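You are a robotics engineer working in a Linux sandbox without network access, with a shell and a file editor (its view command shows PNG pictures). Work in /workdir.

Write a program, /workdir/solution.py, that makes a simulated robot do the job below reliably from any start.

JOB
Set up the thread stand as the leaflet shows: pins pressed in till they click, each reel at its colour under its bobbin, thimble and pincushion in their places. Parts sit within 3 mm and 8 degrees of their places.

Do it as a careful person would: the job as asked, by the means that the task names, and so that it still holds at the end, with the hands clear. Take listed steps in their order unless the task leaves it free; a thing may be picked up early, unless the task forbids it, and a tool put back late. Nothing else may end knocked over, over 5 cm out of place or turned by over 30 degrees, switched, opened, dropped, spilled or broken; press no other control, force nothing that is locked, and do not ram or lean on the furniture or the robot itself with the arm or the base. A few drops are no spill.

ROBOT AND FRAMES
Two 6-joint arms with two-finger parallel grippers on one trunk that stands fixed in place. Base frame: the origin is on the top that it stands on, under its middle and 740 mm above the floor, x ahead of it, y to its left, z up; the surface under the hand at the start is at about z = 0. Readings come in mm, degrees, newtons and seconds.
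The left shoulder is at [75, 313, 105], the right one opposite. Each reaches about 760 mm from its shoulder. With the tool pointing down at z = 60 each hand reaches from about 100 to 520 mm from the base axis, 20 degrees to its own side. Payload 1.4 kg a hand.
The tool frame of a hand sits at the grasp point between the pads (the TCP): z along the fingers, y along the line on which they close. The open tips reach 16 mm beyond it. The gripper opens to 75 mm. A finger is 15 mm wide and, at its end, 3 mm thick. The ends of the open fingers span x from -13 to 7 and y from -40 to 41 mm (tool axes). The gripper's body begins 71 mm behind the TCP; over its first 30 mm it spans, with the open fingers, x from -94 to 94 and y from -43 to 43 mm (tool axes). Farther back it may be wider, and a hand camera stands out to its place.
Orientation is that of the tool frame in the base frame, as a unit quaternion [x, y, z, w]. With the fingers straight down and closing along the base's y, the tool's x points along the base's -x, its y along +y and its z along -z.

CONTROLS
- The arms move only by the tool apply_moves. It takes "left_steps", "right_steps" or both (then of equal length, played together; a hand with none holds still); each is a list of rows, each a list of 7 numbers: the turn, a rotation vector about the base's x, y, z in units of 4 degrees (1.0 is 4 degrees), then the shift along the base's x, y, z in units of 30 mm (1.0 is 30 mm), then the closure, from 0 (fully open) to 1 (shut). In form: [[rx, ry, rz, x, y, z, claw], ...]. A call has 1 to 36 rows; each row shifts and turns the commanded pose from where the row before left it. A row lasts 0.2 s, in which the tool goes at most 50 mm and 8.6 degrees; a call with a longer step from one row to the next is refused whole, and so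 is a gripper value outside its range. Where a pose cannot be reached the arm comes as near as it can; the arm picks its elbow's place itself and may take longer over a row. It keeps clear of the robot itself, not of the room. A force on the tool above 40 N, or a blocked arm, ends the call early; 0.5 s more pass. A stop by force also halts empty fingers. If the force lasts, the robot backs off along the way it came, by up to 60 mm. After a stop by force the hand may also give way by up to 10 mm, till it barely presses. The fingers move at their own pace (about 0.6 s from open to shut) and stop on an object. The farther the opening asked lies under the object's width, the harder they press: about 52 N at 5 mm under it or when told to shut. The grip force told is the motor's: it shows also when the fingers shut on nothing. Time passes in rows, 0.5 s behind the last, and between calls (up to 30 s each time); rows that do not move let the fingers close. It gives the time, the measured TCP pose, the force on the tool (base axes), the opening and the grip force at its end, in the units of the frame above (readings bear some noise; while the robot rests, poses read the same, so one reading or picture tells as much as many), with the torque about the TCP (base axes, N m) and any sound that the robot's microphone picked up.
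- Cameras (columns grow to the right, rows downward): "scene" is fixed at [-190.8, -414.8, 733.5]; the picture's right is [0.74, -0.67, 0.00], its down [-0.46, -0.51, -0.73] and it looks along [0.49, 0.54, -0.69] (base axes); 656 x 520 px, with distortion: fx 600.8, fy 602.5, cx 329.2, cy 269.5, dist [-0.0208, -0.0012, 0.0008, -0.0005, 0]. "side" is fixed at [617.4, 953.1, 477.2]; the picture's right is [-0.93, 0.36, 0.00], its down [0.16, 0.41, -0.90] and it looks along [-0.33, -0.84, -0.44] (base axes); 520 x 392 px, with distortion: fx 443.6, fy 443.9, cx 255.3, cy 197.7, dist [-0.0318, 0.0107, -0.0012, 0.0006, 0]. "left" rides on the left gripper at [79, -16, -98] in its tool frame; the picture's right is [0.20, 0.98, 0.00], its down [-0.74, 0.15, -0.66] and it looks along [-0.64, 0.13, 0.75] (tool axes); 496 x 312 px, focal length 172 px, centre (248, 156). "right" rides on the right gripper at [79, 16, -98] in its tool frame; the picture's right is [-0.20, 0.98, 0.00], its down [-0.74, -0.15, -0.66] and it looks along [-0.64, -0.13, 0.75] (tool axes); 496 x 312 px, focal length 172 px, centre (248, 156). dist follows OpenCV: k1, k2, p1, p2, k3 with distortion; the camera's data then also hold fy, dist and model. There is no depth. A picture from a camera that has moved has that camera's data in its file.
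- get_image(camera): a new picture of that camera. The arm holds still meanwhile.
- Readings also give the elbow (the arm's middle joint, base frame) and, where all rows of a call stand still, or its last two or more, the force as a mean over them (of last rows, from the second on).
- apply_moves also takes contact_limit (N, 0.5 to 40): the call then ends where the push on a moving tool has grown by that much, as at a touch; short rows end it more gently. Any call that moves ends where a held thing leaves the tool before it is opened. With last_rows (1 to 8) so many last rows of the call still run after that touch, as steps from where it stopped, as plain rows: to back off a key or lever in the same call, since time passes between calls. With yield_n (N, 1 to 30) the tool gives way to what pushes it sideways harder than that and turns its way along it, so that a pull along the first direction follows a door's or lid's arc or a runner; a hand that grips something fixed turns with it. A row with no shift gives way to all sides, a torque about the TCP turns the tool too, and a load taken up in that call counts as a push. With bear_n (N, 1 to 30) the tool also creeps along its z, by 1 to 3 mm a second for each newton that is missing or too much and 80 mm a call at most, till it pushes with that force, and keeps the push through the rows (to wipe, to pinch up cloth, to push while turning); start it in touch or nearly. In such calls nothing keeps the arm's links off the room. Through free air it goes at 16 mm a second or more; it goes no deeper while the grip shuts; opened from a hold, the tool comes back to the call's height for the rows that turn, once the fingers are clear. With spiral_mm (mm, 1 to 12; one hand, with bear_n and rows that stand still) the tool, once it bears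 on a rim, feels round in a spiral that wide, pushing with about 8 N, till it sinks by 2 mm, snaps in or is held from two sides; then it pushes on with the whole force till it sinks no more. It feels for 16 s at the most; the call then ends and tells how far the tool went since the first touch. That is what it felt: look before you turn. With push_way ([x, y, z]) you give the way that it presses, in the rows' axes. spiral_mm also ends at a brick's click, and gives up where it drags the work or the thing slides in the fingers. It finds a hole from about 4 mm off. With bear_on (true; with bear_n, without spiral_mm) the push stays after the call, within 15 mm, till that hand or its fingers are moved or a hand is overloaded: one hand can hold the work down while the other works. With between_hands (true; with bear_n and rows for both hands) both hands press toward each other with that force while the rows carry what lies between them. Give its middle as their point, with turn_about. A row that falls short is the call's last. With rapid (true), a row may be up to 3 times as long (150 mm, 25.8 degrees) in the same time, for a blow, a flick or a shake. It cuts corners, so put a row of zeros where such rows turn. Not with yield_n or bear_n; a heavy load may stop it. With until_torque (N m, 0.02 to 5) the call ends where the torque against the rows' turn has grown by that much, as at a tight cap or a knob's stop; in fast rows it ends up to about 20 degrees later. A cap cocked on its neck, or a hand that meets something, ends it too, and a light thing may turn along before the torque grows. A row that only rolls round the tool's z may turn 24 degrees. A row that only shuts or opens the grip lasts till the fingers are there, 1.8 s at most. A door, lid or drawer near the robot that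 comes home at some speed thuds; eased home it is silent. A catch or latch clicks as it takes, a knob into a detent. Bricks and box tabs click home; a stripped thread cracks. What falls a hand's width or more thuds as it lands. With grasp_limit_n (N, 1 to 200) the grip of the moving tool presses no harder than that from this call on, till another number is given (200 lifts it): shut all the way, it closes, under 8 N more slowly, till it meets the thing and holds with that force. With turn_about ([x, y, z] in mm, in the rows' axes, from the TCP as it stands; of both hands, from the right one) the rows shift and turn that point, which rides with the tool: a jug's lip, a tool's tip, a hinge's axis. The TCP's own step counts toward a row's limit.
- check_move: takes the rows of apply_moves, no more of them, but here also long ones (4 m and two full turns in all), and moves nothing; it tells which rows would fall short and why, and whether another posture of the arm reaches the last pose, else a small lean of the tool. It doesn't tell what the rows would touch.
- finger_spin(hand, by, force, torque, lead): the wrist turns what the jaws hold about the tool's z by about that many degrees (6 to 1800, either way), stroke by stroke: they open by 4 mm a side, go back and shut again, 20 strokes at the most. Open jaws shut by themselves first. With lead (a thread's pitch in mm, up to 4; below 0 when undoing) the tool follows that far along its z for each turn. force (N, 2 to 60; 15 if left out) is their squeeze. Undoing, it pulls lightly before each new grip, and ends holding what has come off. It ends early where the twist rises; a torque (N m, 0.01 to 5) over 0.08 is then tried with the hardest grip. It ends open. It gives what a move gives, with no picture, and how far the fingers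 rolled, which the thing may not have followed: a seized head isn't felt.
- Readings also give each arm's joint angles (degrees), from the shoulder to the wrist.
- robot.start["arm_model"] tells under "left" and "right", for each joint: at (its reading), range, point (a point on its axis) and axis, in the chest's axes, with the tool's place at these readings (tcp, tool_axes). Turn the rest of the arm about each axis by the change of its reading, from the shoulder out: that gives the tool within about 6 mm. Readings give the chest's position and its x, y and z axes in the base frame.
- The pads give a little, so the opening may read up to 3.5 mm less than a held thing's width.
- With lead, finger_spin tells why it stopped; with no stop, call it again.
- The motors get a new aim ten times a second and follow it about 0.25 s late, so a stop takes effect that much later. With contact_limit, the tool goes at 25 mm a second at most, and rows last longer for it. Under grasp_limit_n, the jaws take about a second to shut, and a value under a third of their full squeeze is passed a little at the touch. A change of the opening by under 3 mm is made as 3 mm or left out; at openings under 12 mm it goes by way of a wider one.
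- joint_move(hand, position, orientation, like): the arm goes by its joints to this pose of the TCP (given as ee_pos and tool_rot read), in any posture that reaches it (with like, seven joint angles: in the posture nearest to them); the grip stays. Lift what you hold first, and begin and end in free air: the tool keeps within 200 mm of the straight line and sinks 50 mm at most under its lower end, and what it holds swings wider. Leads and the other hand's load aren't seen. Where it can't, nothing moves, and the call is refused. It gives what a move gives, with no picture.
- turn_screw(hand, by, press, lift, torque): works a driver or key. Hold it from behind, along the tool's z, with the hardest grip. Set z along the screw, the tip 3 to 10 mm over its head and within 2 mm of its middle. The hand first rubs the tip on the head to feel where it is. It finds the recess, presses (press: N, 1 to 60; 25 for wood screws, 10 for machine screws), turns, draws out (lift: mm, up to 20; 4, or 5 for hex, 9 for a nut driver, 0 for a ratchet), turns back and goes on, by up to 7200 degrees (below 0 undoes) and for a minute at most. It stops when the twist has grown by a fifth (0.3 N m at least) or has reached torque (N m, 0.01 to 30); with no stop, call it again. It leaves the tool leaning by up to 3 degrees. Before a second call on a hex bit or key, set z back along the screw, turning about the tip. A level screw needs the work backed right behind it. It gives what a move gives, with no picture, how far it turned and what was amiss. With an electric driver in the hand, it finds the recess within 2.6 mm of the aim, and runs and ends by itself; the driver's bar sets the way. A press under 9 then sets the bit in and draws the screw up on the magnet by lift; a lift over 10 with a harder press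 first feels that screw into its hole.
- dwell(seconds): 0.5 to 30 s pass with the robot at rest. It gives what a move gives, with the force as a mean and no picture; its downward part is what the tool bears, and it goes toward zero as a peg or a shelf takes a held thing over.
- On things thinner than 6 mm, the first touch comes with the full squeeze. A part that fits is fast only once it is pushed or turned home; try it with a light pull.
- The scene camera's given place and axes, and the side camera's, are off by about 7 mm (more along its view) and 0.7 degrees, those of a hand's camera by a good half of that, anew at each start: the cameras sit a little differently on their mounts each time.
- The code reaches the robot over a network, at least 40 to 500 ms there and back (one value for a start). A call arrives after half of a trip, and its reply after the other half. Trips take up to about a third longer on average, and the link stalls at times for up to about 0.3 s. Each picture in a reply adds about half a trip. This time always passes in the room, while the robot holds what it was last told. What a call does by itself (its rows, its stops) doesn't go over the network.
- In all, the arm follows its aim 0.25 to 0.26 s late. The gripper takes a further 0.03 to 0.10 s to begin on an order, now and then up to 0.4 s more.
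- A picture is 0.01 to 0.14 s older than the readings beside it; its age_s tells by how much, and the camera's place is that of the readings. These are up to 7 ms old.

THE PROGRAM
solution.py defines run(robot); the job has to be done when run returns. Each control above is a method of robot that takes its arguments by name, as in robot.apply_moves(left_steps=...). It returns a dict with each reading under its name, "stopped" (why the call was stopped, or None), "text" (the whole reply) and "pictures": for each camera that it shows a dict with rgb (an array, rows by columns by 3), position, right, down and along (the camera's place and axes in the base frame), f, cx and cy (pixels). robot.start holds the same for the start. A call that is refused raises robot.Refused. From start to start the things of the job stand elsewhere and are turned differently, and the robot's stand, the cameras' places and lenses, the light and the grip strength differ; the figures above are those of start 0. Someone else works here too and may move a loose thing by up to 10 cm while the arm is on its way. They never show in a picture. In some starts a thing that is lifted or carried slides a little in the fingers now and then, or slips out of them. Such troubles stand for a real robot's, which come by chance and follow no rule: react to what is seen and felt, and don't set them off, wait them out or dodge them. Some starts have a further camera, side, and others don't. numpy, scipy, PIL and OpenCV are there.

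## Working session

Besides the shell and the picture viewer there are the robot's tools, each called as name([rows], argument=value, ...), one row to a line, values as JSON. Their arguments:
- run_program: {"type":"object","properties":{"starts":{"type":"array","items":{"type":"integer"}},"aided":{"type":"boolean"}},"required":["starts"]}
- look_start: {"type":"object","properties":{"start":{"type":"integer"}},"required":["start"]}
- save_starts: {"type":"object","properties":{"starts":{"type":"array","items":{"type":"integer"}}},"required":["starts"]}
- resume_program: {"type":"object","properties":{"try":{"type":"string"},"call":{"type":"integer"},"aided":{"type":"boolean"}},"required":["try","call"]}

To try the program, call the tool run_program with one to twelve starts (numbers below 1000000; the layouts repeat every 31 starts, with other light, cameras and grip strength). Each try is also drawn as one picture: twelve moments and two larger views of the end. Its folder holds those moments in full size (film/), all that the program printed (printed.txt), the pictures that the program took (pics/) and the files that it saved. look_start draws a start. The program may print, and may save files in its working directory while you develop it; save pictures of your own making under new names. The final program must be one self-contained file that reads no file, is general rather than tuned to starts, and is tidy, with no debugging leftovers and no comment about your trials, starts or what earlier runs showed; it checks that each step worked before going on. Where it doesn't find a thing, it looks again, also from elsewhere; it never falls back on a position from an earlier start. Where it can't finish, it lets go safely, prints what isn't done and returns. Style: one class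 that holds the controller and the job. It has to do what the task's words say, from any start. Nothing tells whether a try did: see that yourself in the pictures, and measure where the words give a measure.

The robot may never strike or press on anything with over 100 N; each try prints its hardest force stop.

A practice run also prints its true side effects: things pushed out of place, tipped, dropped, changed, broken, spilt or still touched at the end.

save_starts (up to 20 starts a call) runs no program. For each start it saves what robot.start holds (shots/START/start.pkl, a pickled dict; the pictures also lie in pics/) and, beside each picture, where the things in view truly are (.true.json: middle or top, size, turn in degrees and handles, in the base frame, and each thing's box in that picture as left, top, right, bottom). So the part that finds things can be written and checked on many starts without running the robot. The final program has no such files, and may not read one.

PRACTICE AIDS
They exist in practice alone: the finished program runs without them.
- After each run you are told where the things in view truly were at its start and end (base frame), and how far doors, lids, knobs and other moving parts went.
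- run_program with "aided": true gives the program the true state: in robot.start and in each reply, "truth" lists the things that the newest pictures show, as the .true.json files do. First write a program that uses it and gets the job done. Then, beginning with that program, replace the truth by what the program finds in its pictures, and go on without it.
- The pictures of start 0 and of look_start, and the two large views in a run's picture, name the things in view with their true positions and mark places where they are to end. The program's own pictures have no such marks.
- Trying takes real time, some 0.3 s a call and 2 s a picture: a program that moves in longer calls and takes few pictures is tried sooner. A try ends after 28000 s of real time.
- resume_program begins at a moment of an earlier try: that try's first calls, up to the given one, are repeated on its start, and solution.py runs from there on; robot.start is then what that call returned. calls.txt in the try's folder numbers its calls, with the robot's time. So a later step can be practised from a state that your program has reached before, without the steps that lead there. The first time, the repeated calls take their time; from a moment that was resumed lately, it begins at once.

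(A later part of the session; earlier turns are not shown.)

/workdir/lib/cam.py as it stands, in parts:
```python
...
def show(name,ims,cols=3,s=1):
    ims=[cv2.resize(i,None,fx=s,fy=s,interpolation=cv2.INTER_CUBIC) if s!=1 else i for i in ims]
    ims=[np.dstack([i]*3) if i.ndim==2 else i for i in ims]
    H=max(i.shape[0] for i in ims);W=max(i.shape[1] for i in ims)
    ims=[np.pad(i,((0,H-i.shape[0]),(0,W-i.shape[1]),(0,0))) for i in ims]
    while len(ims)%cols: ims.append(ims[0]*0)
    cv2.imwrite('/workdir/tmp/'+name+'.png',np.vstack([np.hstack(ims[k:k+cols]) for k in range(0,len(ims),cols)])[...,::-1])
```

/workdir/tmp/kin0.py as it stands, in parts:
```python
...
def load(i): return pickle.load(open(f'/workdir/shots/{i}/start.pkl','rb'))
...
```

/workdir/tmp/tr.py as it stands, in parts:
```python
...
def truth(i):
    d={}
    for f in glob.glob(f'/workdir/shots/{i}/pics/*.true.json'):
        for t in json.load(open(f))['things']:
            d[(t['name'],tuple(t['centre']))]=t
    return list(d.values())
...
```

View /workdir/tmp/a.png

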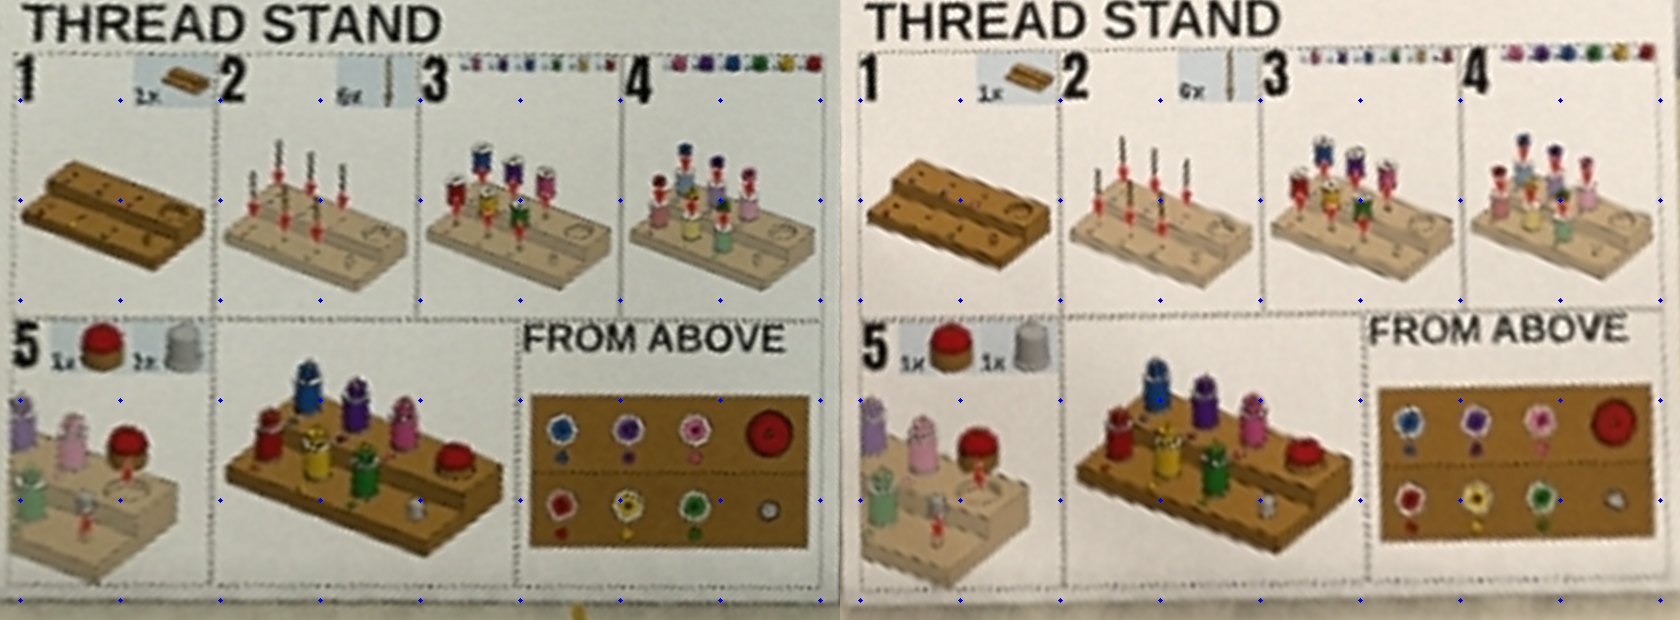

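```bash
cd /workdir; ls; ls lib tmp runs; cat lib/kin.py; cat lib/cam.py; cat tmp/tr.py
```

```text
lib
pics
runs
shots
solution.py
start0
tmp
lib:
cam.py
kin.py

runs:
003_start0
004_start16
004_start4
004_start6
005_start6
006_start12
007_start12
008_start12
009_start4

tmp:
a.png
b.png
ba1.py
ba2.py
ba3.py
ba4.py
col.py
e1.py
e2.py
e3.py
e4.py
ft.py
geo.py
kin0.py
leaf.py
m0.png
m12.png
m18.png
m24.png
m30.png
m6.png
map.py
map0.png
map16.png
mont.py
obs.pkl
sc.py
sc2.py
tr.py
views.pkl
import numpy as np, pickle, time
from scipy.spatial.transform import Rotation as Ro
D=np.pi/180
def Rx(a): c,s=np.cos(a),np.sin(a); return np.array([[1,0,0],[0,c,-s],[0,s,c]])
def Ry(a): c,s=np.cos(a),np.sin(a); return np.array([[c,0,s],[0,1,0],[-s,0,c]])
def Rz(a): c,s=np.cos(a),np.sin(a); return np.array([[c,-s,0],[s,c,0],[0,0,1]])
def rv(R): return Ro.from_matrix(R).as_rotvec()
def rm(v): return Ro.from_rotvec(v).as_matrix()
DOWN=np.diag([-1.,1,-1])
SIDE={'left':1,'right':-1}
def canon(h,q):
    "joint readings (deg) -> canonical radians about z,y,y,y,x,z"
    s=SIDE[h]
    return np.array([-s*q[0],q[1],q[3]-90,q[4]-90,s*(q[5]-90),s*q[6]])*D
def uncanon(h,c):
    s=SIDE[h];c=np.array(c)/D
    return np.array([-s*c[0],c[1],0,c[2]+90,c[3]+90,s*c[4]+90,s*c[5]])
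LINK=np.array([[20,0,105],[0,0,264],[245,0,60],[0,0,-74],[0,0,0],[-44,0,-166.25]],float)
AX=[2,1,1,1,0,2]
def fk(h,c,full=False):
    p=np.array([60.,300*SIDE[h],0]);R=np.eye(3);P=[];A=[];Rs=[]
    for i in range(6):
        P.append(p);A.append(R[:,AX[i]])
        R=R@(Rx,Ry,Rz)[AX[i]](c[i]);p=p+R@LINK[i];Rs.append(R)
    if full: return p,R@DOWN,np.array(P),np.array(A),Rs
    return p,R@DOWN
def ik(h,p,R):
    R0=R@DOWN
    W=p-R0@LINK[5]-[60,300*SIDE[h],0]
    q1=np.arctan2(W[1],W[0])
    M=Rz(-q1)@R0
    a=np.arcsin(-M[1,2]);pt=np.arctan2(M[0,2],M[2,2]);b=np.arctan2(M[1,0],M[1,1])
    x=np.hypot(W[0],W[1])+74*np.sin(pt)-20;z=W[2]+74*np.cos(pt)-105
    d=np.hypot(x,z);L1=264;L2=np.hypot(245,60)
    c=(d*d+L1*L1-L2*L2)/(2*d*L1)
    if abs(c)>1: return None
    q2=np.arctan2(x,z)-np.arccos(c)
    q3=np.pi-np.arccos((L1*L1+L2*L2-d*d)/(2*L1*L2))-np.arctan2(245,60)
    return np.array([q1,q2,q3,pt-q2-q3,a,b])
RANGE=np.array([[-148,173],[-88,118],[-1,1],[2,175],[-88,88],[2,178],[-118,118]])
def margin(h,c):
    if c is None: return -99
    q=uncanon(h,c); m=np.minimum(q-RANGE[:,0],RANGE[:,1]-q); m[2]=99
    return m.min()
def tool(yaw,tilt=0,roll=0):
    "yaw: direction the camera looks to; tilt>0: fingers lean that way"
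    return Rz(yaw*D)@Ry(-tilt*D)@Rx(roll*D)@DOWN
def pose(r,h): return np.array(r[h+'_ee_pos'],float),Ro.from_quat(r[h+'_tool_rot']).as_matrix()
import cv2, numpy as np
def camR(p): return np.stack([p['right'],p['down'],p['along']],1)
def proj(p,P,R=None,t=None):
    R=camR(p) if R is None else R; t=p['position'] if t is None else t
    d=(np.asarray(P,float)-t)@R; z=np.maximum(d[...,2],1e-3); x=d[...,0]/z; y=d[...,1]/z
    k=p.get('dist')
    if k is not None:
        r2=x*x+y*y; s=1+k[0]*r2+k[1]*r2*r2
        x,y=x*s+2*k[2]*x*y+k[3]*(r2+2*x*x),y*s+k[2]*(r2+2*y*y)+2*k[3]*x*y
    return np.stack([p['f']*x+p['cx'],p.get('fy',p['f'])*y+p['cy']],-1)
def show(name,ims,cols=3,s=1):
    ims=[cv2.resize(i,None,fx=s,fy=s,interpolation=cv2.INTER_CUBIC) if s!=1 else i for i in ims]
    ims=[np.dstack([i]*3) if i.ndim==2 else i for i in ims]
    H=max(i.shape[0] for i in ims);W=max(i.shape[1] for i in ims)
    ims=[np.pad(i,((0,H-i.shape[0]),(0,W-i.shape[1]),(0,0))) for i in ims]
    while len(ims)%cols: ims.append(ims[0]*0)
    cv2.imwrite('/workdir/tmp/'+name+'.png',np.vstack([np.hstack(ims[k:k+cols]) for k in range(0,len(ims),cols)])[...,::-1])
import json,glob,pickle,numpy as np
def truth(i):
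    d={}
    for f in glob.glob(f'/workdir/shots/{i}/pics/*.true.json'):
        for t in json.load(open(f))['things']:
            d[(t['name'],tuple(t['centre']))]=t
    return list(d.values())
if __name__=='__main__':
  names={}
  for i in range(40):
    T=truth(i)
    s=pickle.load(open(f'/workdir/shots/{i}/start.pkl','rb'))
    st=[t for t in T if t['name']=='thread stand'][0]
    pins=[t['centre'][:2] for t in T if 'pin' in t['name'].split()]
    print(i,len(T),st['centre'],st['yaw'],st['size'],pins,list(s['pictures'])[3:],s['pictures']['scene']['position'])
    for t in T: names.setdefault(t['name'],[]).append(t['centre']+t['size'])
  for n,v in names.items():
    v=np.array(v);print(n,len(v),v.min(0),v.max(0))
```

```bash
cd /workdir; cat tmp/ba1.py; cat tmp/ba3.py; cat tmp/ft.py; cat tmp/col.py
```

```text
import sys;sys.path[:0]=['/workdir/lib','/workdir/tmp']
from kin import *
from cam import *
from scipy.optimize import least_squares
np.set_printoptions(precision=2,suppress=True,linewidth=160)
COL=['red','yellow','green','blue','purple','pink']
HOLE=np.array([[x,y,z] for y,z in((-33,24),(41,48)) for x in(-105,-40,25)],float)
DOT=HOLE-[0,27,0]
HUE=dict(red=(0,9),yellow=(44,6),green=(125,35),blue=(212,18),purple=(268,18),pink=(332,14))
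def patch(p,R,t,P,half,s):
    v,u=np.mgrid[-half:half+s/2:s,-half:half+s/2:s]
    G=np.stack([u,v,0*u],-1)+P
    uv=proj(p,G,R,t).astype(np.float32)
    ok=(uv[...,0]>0)&(uv[...,0]<495)&(uv[...,1]>0)&(uv[...,1]<311)
    return cv2.remap(p['f32'],uv[...,0],uv[...,1],cv2.INTER_LINEAR),G,ok
def coarse(p,R,t):
    out={}
    for k,c in enumerate(COL):
        im,G,ok=patch(p,R,t,DOT[k],32,1)
        hsv=cv2.cvtColor(im/255,cv2.COLOR_RGB2HSV)
        m=(np.abs((hsv[...,0]-HUE[c][0]+180)%360-180)<HUE[c][1])&(hsv[...,1]>(.3 if c!='yellow' else .55))&(hsv[...,2]>.25)&ok
        n,l,st,ce=cv2.connectedComponentsWithStats(m.astype(np.uint8))
        b=[j for j in range(1,n) if 50<st[j,4]<160 and 8<=st[j,2]<=15 and 8<=st[j,3]<=15]
        if len(b)==1: out[k]=proj(p,G[l==b[0]].mean(0),R,t)
    return out
def fine(p,R,t,P,rad,dark):
    for it in range(3):
        im,G,ok=patch(p,R,t,P,rad+5,.4)
        if not ok.all(): return None
        r=np.linalg.norm(G-P,axis=-1)
        ring=(r>rad+2.5)&(r<rad+5)
        A=np.c_[np.ones(ring.sum()),(G-P)[ring][:,:2]]
        co=np.linalg.lstsq(A,im[ring],rcond=None)[0]
        bg=co[0]+(G-P)[...,:2]@co[1:]
        if np.std(im[ring]-bg[ring])>10 or co[0][0]<60: return None
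        fg=np.median(im[r<rad*.6],0)
        d=fg-bg
        if np.linalg.norm(fg-co[0])<30: return None
        a=((im-bg)*d).sum(-1)/(d*d).sum(-1)
        w=np.clip((a-.15)/(.55 if dark else .7),0,1)*(r<rad+2.5)
        P=(G*w[...,None]).sum((0,1))/w.sum()
    rr=np.sqrt(w.sum()*.16/np.pi)
    if abs(rr-rad)>1.2: return None
    return proj(p,P,R,t),rr
def pnp(p,R,t,X,uv,sp=10,sr=5):
    def f(x): return np.r_[(proj(p,X,rm(x[:3]*D)@R,t+x[3:])-uv).ravel()/.5,x[:3]/sr,x[3:]/sp]
    x=least_squares(f,np.zeros(6),loss='soft_l1').x
    return rm(x[:3]*D)@R,t+x[3:]
if __name__=='__main__':
  obs=[];rad=[[],[]]
  for run in sys.argv[1:]:
    L=pickle.load(open(f'/workdir/runs/{run}/log.pkl','rb'))
    T=[t for t in L['start']['truth'] if t['name']=='thread stand'][0]
    Rs=Rz(T['yaw']*D);ts=np.array([*T['centre'][:2],0])
    for e in L['log']:
        p=dict(e['pic']);p['f32']=p['rgb'].astype(np.float32)
        R=Rs.T@camR(p);t=Rs.T@(p['position']-ts)
        U,_,V=np.linalg.svd(R);R=U@V
        c=coarse(p,R,t)
        if len(c)<3: continue
        R,t=pnp(p,R,t,DOT[list(c)],np.array(list(c.values())))
        for it in range(2):
            o={}
            for k,P in enumerate(np.r_[DOT,HOLE]):
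                z=fine(p,R,t,P,5.5 if k<6 else 3,k>=6)
                if z: o[k]=z[0];rad[k//6].append(z[1])
            if len(o)<4: break
            R,t=pnp(p,R,t,np.r_[DOT,HOLE][list(o)],np.array(list(o.values())))
        if len(o)>=6: obs.append(dict(run=run,h=e['h'],o=o,R=R,t=t,Rs=Rs,ts=ts,r={k:v for k,v in e['r'].items() if k not in('truth','text')},cmd=e['cmd'],pic={k:v for k,v in e['pic'].items() if k!='rgb'}))
    print(run,len(L['log']),len(obs))
  print(np.mean(rad[0]),np.mean(rad[1]))
  pickle.dump(obs,open('/workdir/tmp/obs.pkl','wb'))
from ba1 import *
obs=pickle.load(open('/workdir/tmp/obs.pkl','rb'))
X=np.r_[DOT+[0,0,.5],HOLE]
CAMP={'left':np.array([78.5,-16.2,-97.7]),'right':np.array([78.5,16.2,-97.7])}
def camrot(h):
    s=SIDE[h];a=np.array([-.6428,s*.1328,.7545]);r=np.array([s*.2029,.9792,0]);a/=np.linalg.norm(a);r-=a*(r@a);r/=np.linalg.norm(r)
    return np.stack([r,np.cross(a,r),a],1)
P=dict(f=172.2,cx=247.5,cy=155.5)
def grav(h,c):
    p,R,Pj,A,Rs=fk(h,c,True)
    com=[(Pj[1]+Pj[2])/2,(Pj[2]+Pj[3])/2,Pj[3],Pj[4],Pj[5]+Rs[5]@[-10,0,-70]]
    m=[1.2,1.0,.4,.4,.7]
    tau=np.zeros(6)
    for i,(cc,mm) in enumerate(zip(com,m)):
        for j in range(i+2): tau[j]+=np.cross((cc-Pj[j])/1000,[0,0,-9.81*mm])@A[j]
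    return tau
def motor(o):
    h=o['h'];c=canon(h,o['r'][h+'_joint angles']);return c
if __name__=='__main__':
 for run,h in sorted({(o['run'],o['h']) for o in obs}):
    O=[o for o in obs if o['run']==run and o['h']==h and len(o['o'])>=7]
    for o in O: o['c']=motor(o);o['g']=grav(h,o['c'])
    def cam(x,o):
        p,R=fk(h,o['c']+(x[:6]+x[15:21]*o['g']+x[21:27]*np.tanh(o['g']/.1))*D)
        t=p+R@(CAMP[h]+x[6:9]);R=R@rm(x[9:12]*D)@camrot(h)
        Rs=Rz(x[14]*D)@o['Rs'];ts=o['ts']+[x[12],x[13],0]
        return Rs.T@R,Rs.T@(t-ts)
    for name,sg,sb in(('off',1e-3,1e-3),('grav',2,1e-3),('gb',2,1)):
        sig=np.r_[[2]*6,[3]*3,[.4]*3,.4,.4,.3,[sg]*6,[sb]*6]
        def f(x): return np.concatenate([(proj(P,X[list(o['o'])],*cam(x*sig,o))-np.array(list(o['o'].values()))).ravel() for o in O])
        r=least_squares(lambda x:np.r_[f(x),x*2],np.zeros(27))
        x=r.x*sig
        print(run,h,name,len(O),'rms',np.sqrt(np.mean(f(r.x)**2)).round(2),'off',x[:6],'cam',x[6:12],'g',x[15:21],'b',x[21:])
    E=[]
    for o in O:
        R,t=cam(x,o);R2,t2=pnp(P,R,t,X[list(o['o'])],np.array(list(o['o'].values())))
        p,Rt=fk(h,o['c'])
        Rw=o['Rs']@R2@camrot(h).T
        E.append(np.r_[rv(R2@R.T)/D,t2-t,rv(Rw@Rt.T)/D,o['Rs']@t2+o['ts']-Rw@(CAMP[h]+x[6:9])-p])
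    E=np.array(E);print('  resid',E[:,:6].std(0),'raw mean',E[:,6:].mean(0),'sd',E[:,6:].std(0))
from ba3 import CAMP,camrot,P
from kin import *
from cam import *
np.set_printoptions(precision=2,suppress=True,linewidth=160)
def tips(rgb,h,gap,dt=np.zeros(3)):
    "camera shift from the two finger ends"
    g=rgb.astype(np.float32).mean(-1);Rc=camrot(h)
    for it in range(4):
        uvs=[];X=[]
        for s in(-1,1):
            tip=np.array([7,s*(gap/2+1.5),16.]);half=14 if it==0 else 7
            z,y=np.mgrid[half:-half-.01:-.25,-half:half+.01:.25]
            G=tip+np.stack([0*y,y,z],-1);uv=proj(P,G,Rc,CAMP[h]+dt).astype(np.float32)
            im=cv2.remap(g,uv[...,0],uv[...,1],cv2.INTER_LINEAR)
            bg=np.percentile(im,70);fg=np.percentile(im,2)
            a=np.clip((bg-im)/(bg-fg),0,1)
            n,l,st,_=cv2.connectedComponentsWithStats((a>.5).astype(np.uint8))
            k=np.argmax([(l[-1]==j).sum() if j else -1 for j in range(n)])
            m=cv2.dilate((l==k).astype(np.uint8),np.ones((9,9),np.uint8))
            a=np.clip((a-.15)/.7,0,1)*m
            w=a.sum(1)*.25;i=np.argmax(w>1.2)
            zt=np.interp(1.2,w[i-1:i+1],z[i-1:i+1,0])
            sel=(z>zt-3)
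            yt=(a*y*sel).sum()/(a*sel).sum()
            uvs.append(proj(P,tip+[0,yt,zt],Rc,CAMP[h]+dt));X.append(tip)
        from scipy.optimize import least_squares
        r=least_squares(lambda d:(proj(P,np.array(X),Rc,CAMP[h]+d)-uvs).ravel(),dt);dt=r.x
    return dt,np.abs(r.fun).max()
if __name__=='__main__':
    L=pickle.load(open('/workdir/runs/005_start6/log.pkl','rb'))
    ims=[]
    for e in L['pics']:
        if e['gap']>10: print(e['h'],e['gap'],*tips(e['pic']['rgb'],e['h'],e['gap']))
    for h in SIDE:
        A=[]
        for i in range(40):
            s=pickle.load(open(f'/workdir/shots/{i}/start.pkl','rb'))
            try: d,r=tips(s['pictures'][h]['rgb'],h,75);A.append([*d,r])
            except Exception as ex: pass
        A=np.array(A);A=A[(A[:,3]<.6)&(np.abs(A[:,:3]).max(1)<20)];print(h,len(A),A.mean(0),A.std(0),np.abs(A).max(0))
        e=[e for e in L['pics'] if e['h']==h][0];dt=tips(e['pic']['rgb'],h,75)[0]
        z,y=np.mgrid[25:-75:-.25,-90:90:.25];uv=proj(P,np.stack([0*y+7,y,z],-1),camrot(h),CAMP[h]+dt).astype(np.float32)
        im=cv2.remap(e['pic']['rgb'],uv[...,0],uv[...,1],cv2.INTER_CUBIC);im=(255*(im/255.)**.5).astype(np.uint8)
        for a in range(-80,90,10):
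            for b in range(-70,30,10): cv2.circle(im,(int((a+90)*4),int((25-b)*4)),1,(255,0,0) if b else (0,255,0),-1)
        ims.append(im)
    show('a',ims,2)
import sys;sys.path[:0]=['/workdir/lib','/workdir/tmp']
from kin import *
from cam import *
import json
np.set_printoptions(precision=2,suppress=True,linewidth=160)
def balance(p):
    g=np.mgrid[60:480:12,-600:700:12].reshape(2,-1).T;G=np.c_[g,0*g[:,0]]
    ok=(G-p['position'])@p['along']>30;uv=np.round(proj(p,G[ok])).astype(int);H,W=p['rgb'].shape[:2]
    uv=uv[(uv>=0).all(1)&(uv<[W,H]).all(1)];c=p['rgb'][uv[:,1],uv[:,0]].astype(float)
    s=1-c.min(1)/np.maximum(c.max(1),1);c=c[(s<.4)&(c.max(1)>90)]
    return np.median(c,0)
S={};thim=[];tabs=[]
for i in range(40):
    s=pickle.load(open(f'/workdir/shots/{i}/start.pkl','rb'))
    for cn,p in s['pictures'].items():
        tab=balance(p);tabs.append(tab)
        im=p['rgb'].astype(np.float32)*(np.array([200,192,168])/tab).astype(np.float32)
        hsv=cv2.cvtColor(im/255,cv2.COLOR_RGB2HSV)
        for t in json.load(open(f'/workdir/shots/{i}/pics/000_{cn}.true.json'))['things']:
            if 'box' not in t: continue
            l,tp,r,b=t['box']
            if 'thimble' in t['name'] and r-l>6:
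                u,v=(l+r)//2,(tp+b)//2;thim.append(np.pad(np.clip(im,0,255).astype(np.uint8),((16,16),(16,16),(0,0)))[v:v+32,u:u+32])
            if cn not in('scene','side') or r-l<9: continue
            q=hsv[tp:b+1,l:r+1].reshape(-1,3)
            q=q[(q[:,1]>np.percentile(q[:,1],70))&(q[:,2]>.15)]
            if len(q)<4: continue
            h=(q[:,0]+75)%360-75
            S.setdefault(t['name'],[]).append([np.median(h),np.median(q[:,1]),np.median(q[:,2])])
for n,v in S.items(): print(n.ljust(20),len(v),*np.percentile(v,[0,5,50,95,100],axis=0).T)
tabs=np.array(tabs);print(np.percentile(tabs[:,0],[0,5,50,95,100]),np.percentile(tabs[:,1:]/tabs[:,:1],[0,5,50,95,100],axis=0).T)
show('a',thim[:72],12,4)
```

View /workdir/start0/pics/000_scene.png

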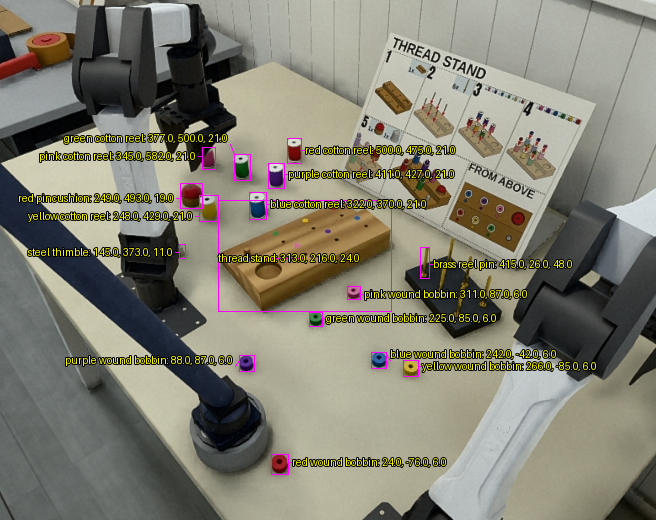

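```bash
cd /workdir; cat tmp/e4.py; python -c "
import sys;sys.path[:0]=['lib','tmp']
from tr import *
for t in truth(0): print(t)
import pickle
s=pickle.load(open('shots/0/start.pkl','rb'))
print({k:v for k,v in s['pictures']['scene'].items() if k!='rgb'})
print({k:v for k,v in s['pictures']['left'].items() if k!='rgb'})
print(s.keys())
"; ls runs/009_start4 runs/009_start4/pics | head -40
```

```text
import re
def run(robot):
    pics=[];probe=[]
    last=robot.start
    def jm(h,p,R):
        nonlocal last
        try: last=robot.joint_move(hand=h,position=list(map(float,p)),orientation=list(Ro.from_matrix(R).as_quat()));return last
        except robot.Refused as e: print(h,p,str(e)[:80])
    T={t['name']:np.array(t['centre']) for t in robot.start['truth']}
    for h,names in (('left',['yellow cotton reel','steel thimble','red pincushion']),('right',['blue wound bobbin','brass reel pin'])):
        b=np.array([60,300*SIDE[h]])
        jm(h,[*(b+[270,0]),150],DOWN)
        for n in names:
            c=T[n];az=np.degrees(np.arctan2(*(c[:2]-b)[::-1]))
            if n=='steel thimble': az+=10
            jm(h,[c[0],c[1],150],tool(az,5))
            for dz,t,dx,dy in ((85,0,0,0),(75,25,0,0),(72,0,35,0),(72,0,35,60)):
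                R=tool(az+dy,t);p=np.array([c[0],c[1],dz+(45 if 'pin' in n.split() else 0)])-R@[dx,0,0]
                r=jm(h,p,R)
                if r: robot.dwell(seconds=.5);pics.append(dict(h=h,n=n,r=r,pic=robot.get_image(camera=h)['pictures'][h]))
            jm(h,[c[0],c[1],150],tool(az,5))
        jm(h,[*(b+[270,0]),150],DOWN)
    rng=np.random.default_rng(0)
    h='left';b=np.array([60,300.]);t0=time.time()
    while len(probe)<700 and time.time()-t0<400:
        mast=len(probe)%2
        a=rng.uniform(-75,150) if mast else rng.uniform(-100,70)
        u=np.array([np.cos(a*D),np.sin(a*D),0]);z=rng.choice([18,24,50,90,130]);g=rng.choice([.3,.6])
        c=np.array([0,0,z]) if mast else np.array([*b,z])
        A=c+u*(200 if mast else 230);B=c+u*45
        az=np.degrees(np.arctan2(*((A+B)[:2]/2-b)[::-1]))
        R=tool(az+rng.uniform(-115,115),rng.uniform(-35,45))
        if margin(h,ik(h,A,R))<3: continue
        p0,R0=pose(last,h);c0=ik(h,p0,R0);c1=ik(h,A,R);rows=[]
        for s in np.linspace(0,1,5)[1:]:
            p1,R1=fk(h,c0+(c1-c0)*s);rows.append(list(rv(R1@R0.T)/D/4)+list((p1-p0)/30)+[g]);p0,R0=p1,R1
        rows.append([0,0,0]+list((B-A)/30)+[g])
        probe.append(dict(A=A,B=B,R=R,g=g,text=robot.check_move(left_steps=rows)['text']))
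    print(len(probe))
    pickle.dump(dict(pics=pics,probe=probe,start=robot.start),open('log.pkl','wb'))
{'name': 'thread stand', 'centre': [313.0, 216.0, 24.0], 'size': [270.0, 147.0, 48.0], 'yaw': 174.0, 'tilt': 0, 'foot_top_z': [0.0, 48.0], 'box': [0, 0, 102, 192]}
{'name': 'red cotton reel', 'centre': [500.0, 475.0, 21.0], 'size': [30.0, 29.0, 42.0], 'yaw': 40.0, 'tilt': 0, 'foot_top_z': [0.0, 42.0], 'box': [204, 200, 222, 227]}
{'name': 'red wound bobbin', 'centre': [24.0, -76.0, 6.0], 'size': [21.0, 20.0, 12.0], 'yaw': -153.0, 'tilt': 0, 'foot_top_z': [0.0, 12.0]}
{'name': 'yellow cotton reel', 'centre': [248.0, 429.0, 21.0], 'size': [30.0, 29.0, 42.0], 'yaw': 73.0, 'tilt': 0, 'foot_top_z': [0.0, 42.0], 'box': [166, 63, 206, 107]}
{'name': 'yellow wound bobbin', 'centre': [266.0, -85.0, 6.0], 'size': [21.0, 20.0, 12.0], 'yaw': -110.0, 'tilt': 0, 'foot_top_z': [0.0, 12.0]}
{'name': 'green cotton reel', 'centre': [377.0, 500.0, 21.0], 'size': [30.0, 29.0, 42.0], 'yaw': 87.0, 'tilt': 0, 'foot_top_z': [0.0, 42.0], 'box': [224, 159, 245, 192]}
{'name': 'green wound bobbin', 'centre': [225.0, 85.0, 6.0], 'size': [21.0, 20.0, 12.0], 'yaw': -89.0, 'tilt': 0, 'foot_top_z': [0.0, 12.0]}
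{'name': 'blue cotton reel', 'centre': [322.0, 370.0, 21.0], 'size': [30.0, 29.0, 42.0], 'yaw': 65.0, 'tilt': 0, 'foot_top_z': [0.0, 42.0], 'box': [120, 114, 160, 152]}
{'name': 'blue wound bobbin', 'centre': [242.0, -42.0, 6.0], 'size': [21.0, 20.0, 12.0], 'yaw': -119.0, 'tilt': 0, 'foot_top_z': [0.0, 12.0]}
{'name': 'purple cotton reel', 'centre': [411.0, 427.0, 21.0], 'size': [30.0, 29.0, 42.0], 'yaw': 94.0, 'tilt': 0, 'foot_top_z': [0.0, 42.0], 'box': [186, 168, 200, 199]}
{'name': 'purple wound bobbin', 'centre': [88.0, 87.0, 6.0], 'size': [21.0, 20.0, 12.0], 'yaw': 45.0, 'tilt': 0, 'foot_top_z': [0.0, 12.0]}
{'name': 'pink cotton reel', 'centre': [345.0, 582.0, 21.0], 'size': [30.0, 29.0, 42.0], 'yaw': -160.0, 'tilt': 0, 'foot_top_z': [0.0, 42.0], 'box': [280, 153, 293, 186]}
{'name': 'pink wound bobbin', 'centre': [311.0, 87.0, 6.0], 'size': [21.0, 20.0, 12.0], 'yaw': -68.0, 'tilt': 0, 'foot_top_z': [0.0, 12.0]}
{'name': 'steel thimble', 'centre': [145.0, 373.0, 11.0], 'size': [19.0, 19.0, 22.0], 'yaw': -79.0, 'tilt': 0, 'foot_top_z': [0.0, 22.0]}
{'name': 'red pincushion', 'centre': [249.0, 493.0, 19.0], 'size': [42.0, 42.0, 37.0], 'yaw': -66.0, 'tilt': 0, 'foot_top_z': [0.0, 37.0], 'box': [229, 72, 267, 117]}
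{'name': 'brass reel pin', 'centre': [415.0, 26.0, 48.0], 'size': [11.0, 11.0, 79.0], 'yaw': -106.0, 'tilt': 0, 'foot_top_z': [8.0, 87.0]}
{'position': array([-190.8, -414.8,  733.5]), 'right': array([ 0.7399, -0.6727,  0.    ]), 'down': array([-0.4622, -0.5083, -0.7266]), 'along': array([ 0.4888,  0.5376, -0.687 ]), 'f': 600.8, 'cx': 329.2, 'cy': 269.5, 'fy': 602.5, 'dist': array([-0.0208, -0.0012,  0.0008, -0.0005,  0.    ]), 'model': 'radial', 'age_s': 0.052}
{'position': array([166.6, 475.2, 209.7]), 'right': array([-0.2078,  0.9782,  0.0057]), 'down': array([0.7407, 0.1535, 0.6541]), 'along': array([ 0.6389,  0.1402, -0.7564]), 'f': 172.2, 'cx': 248.0, 'cy': 156.0, 'age_s': 0.033}
dict_keys(['stopped', 'text', 'time_s', 'left_ee_pos', 'left_tool_rot', 'left_ft_force', 'left_moment', 'left_finger_gap', 'left_grip_force', 'left_joint angles', 'left_elbow', 'right_ee_pos', 'right_tool_rot', 'right_ft_force', 'right_moment', 'right_finger_gap', 'right_grip_force', 'right_joint angles', 'right_elbow', 'chest position', 'chest axes', 'pictures', 'arm_model'])
runs/009_start4:
calls.txt
film
film.png
log.pkl
pics
printed.txt
solution.py

runs/009_start4/pics:
000_left.json
000_left.png
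000_right.json
000_right.png
000_scene.json
000_scene.png
000_side.json
000_side.png
005_left.json
005_left.png
009_left.json
009_left.png
013_left.json
013_left.png
016_left.json
016_left.png
022_left.json
022_left.png
026_left.json
026_left.png
029_left.json
029_left.png
033_left.json
033_left.png
039_left.json
039_left.png
043_left.json
043_left.png
047_left.json
047_left.png
```

View /workdir/tmp/map0.png

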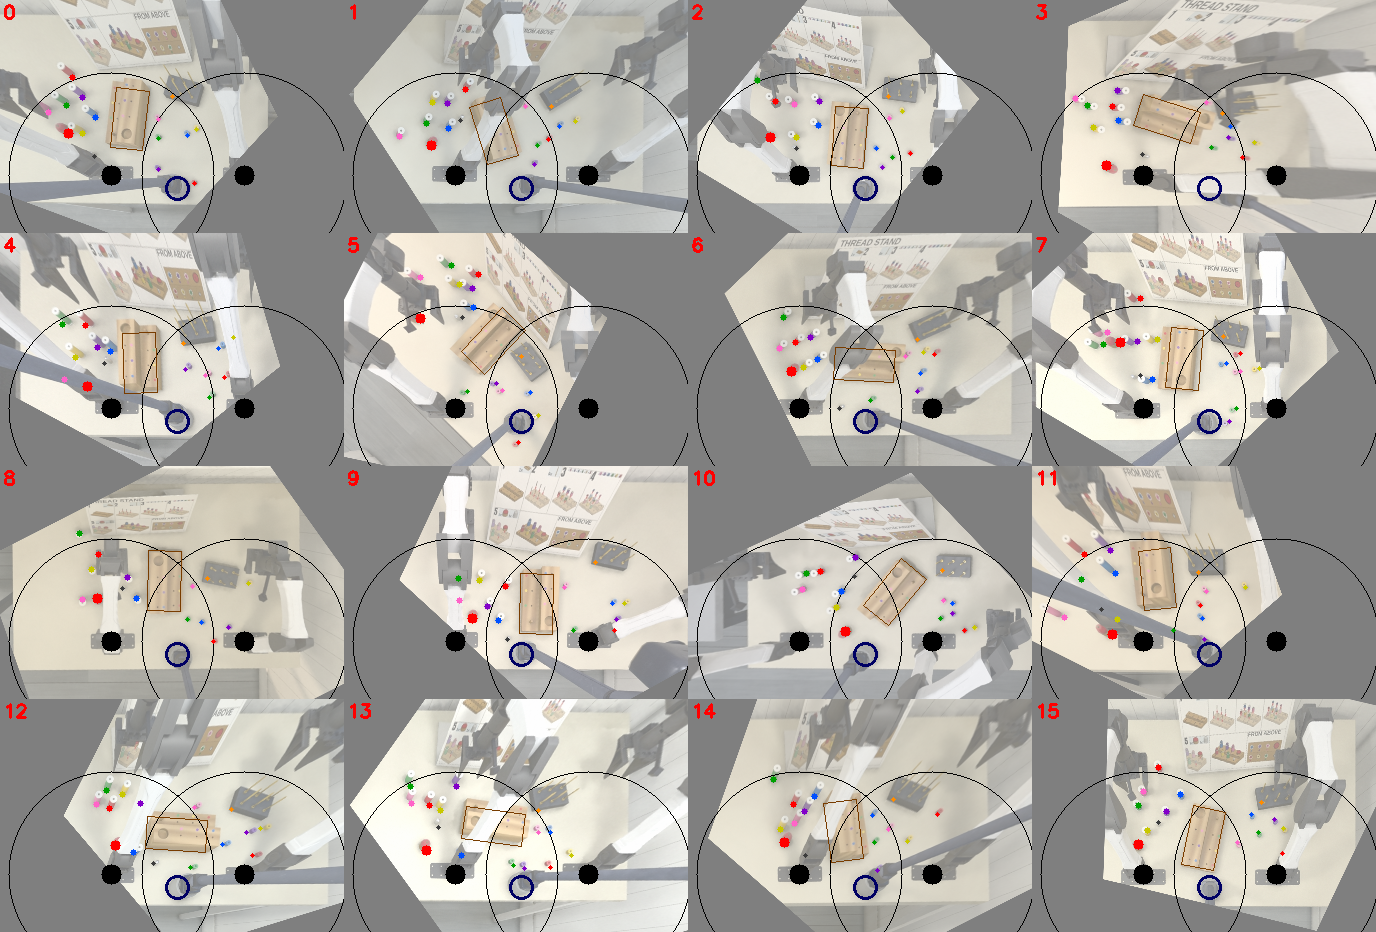

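View /workdir/tmp/map16.png

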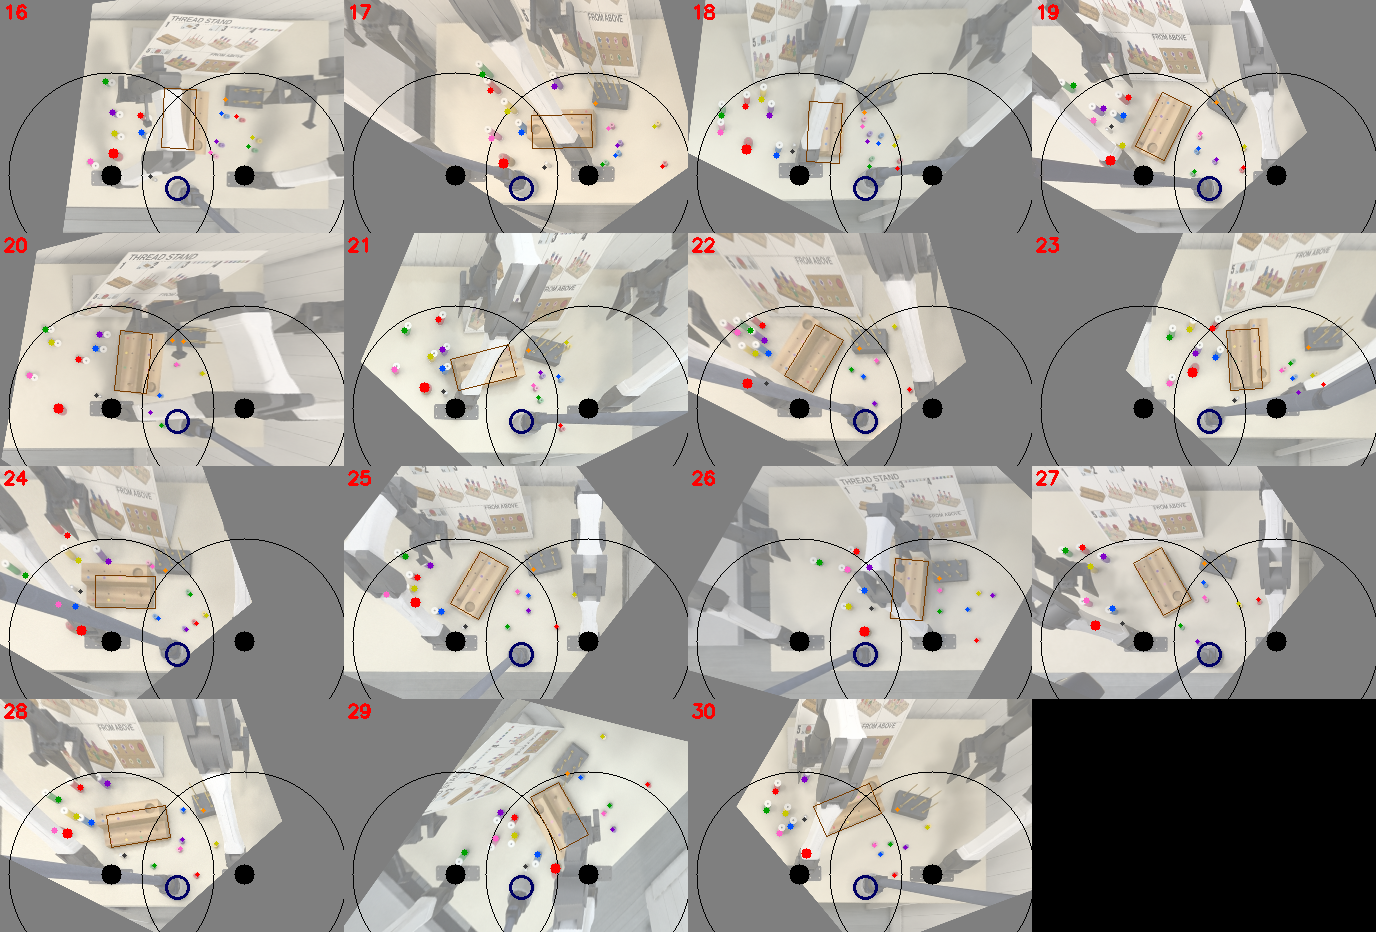

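```bash
cd /workdir; cat > tmp/v1.py <<'E'
import sys;sys.path[:0]=['/workdir/lib','/workdir/tmp']
from kin import *
from cam import *
L=pickle.load(open('/workdir/runs/009_start4/log.pkl','rb'))
P=L['pics'];print([(i,e['n']) for i,e in enumerate(P)])
show('a',[P[i]['pic']['rgb'] for i in (0,4,8,12,16,18)],3)
show('b',[P[i]['pic']['rgb'][40:280,120:380] for i in (16,17,18,19)],2,3)
E
python tmp/v1.py
```

```text
[(0, 'yellow cotton reel'), (1, 'yellow cotton reel'), (2, 'yellow cotton reel'), (3, 'yellow cotton reel'), (4, 'steel thimble'), (5, 'steel thimble'), (6, 'steel thimble'), (7, 'steel thimble'), (8, 'red pincushion'), (9, 'red pincushion'), (10, 'red pincushion'), (11, 'blue wound bobbin'), (12, 'blue wound bobbin'), (13, 'blue wound bobbin'), (14, 'blue wound bobbin'), (15, 'brass reel pin')]Traceback (most recent call last):
  File "/workdir/tmp/v1.py", line 6, in <module>
    show('a',[P[i]['pic']['rgb'] for i in (0,4,8,12,16,18)],3)
              ~^^^
IndexError: list index out of range
```

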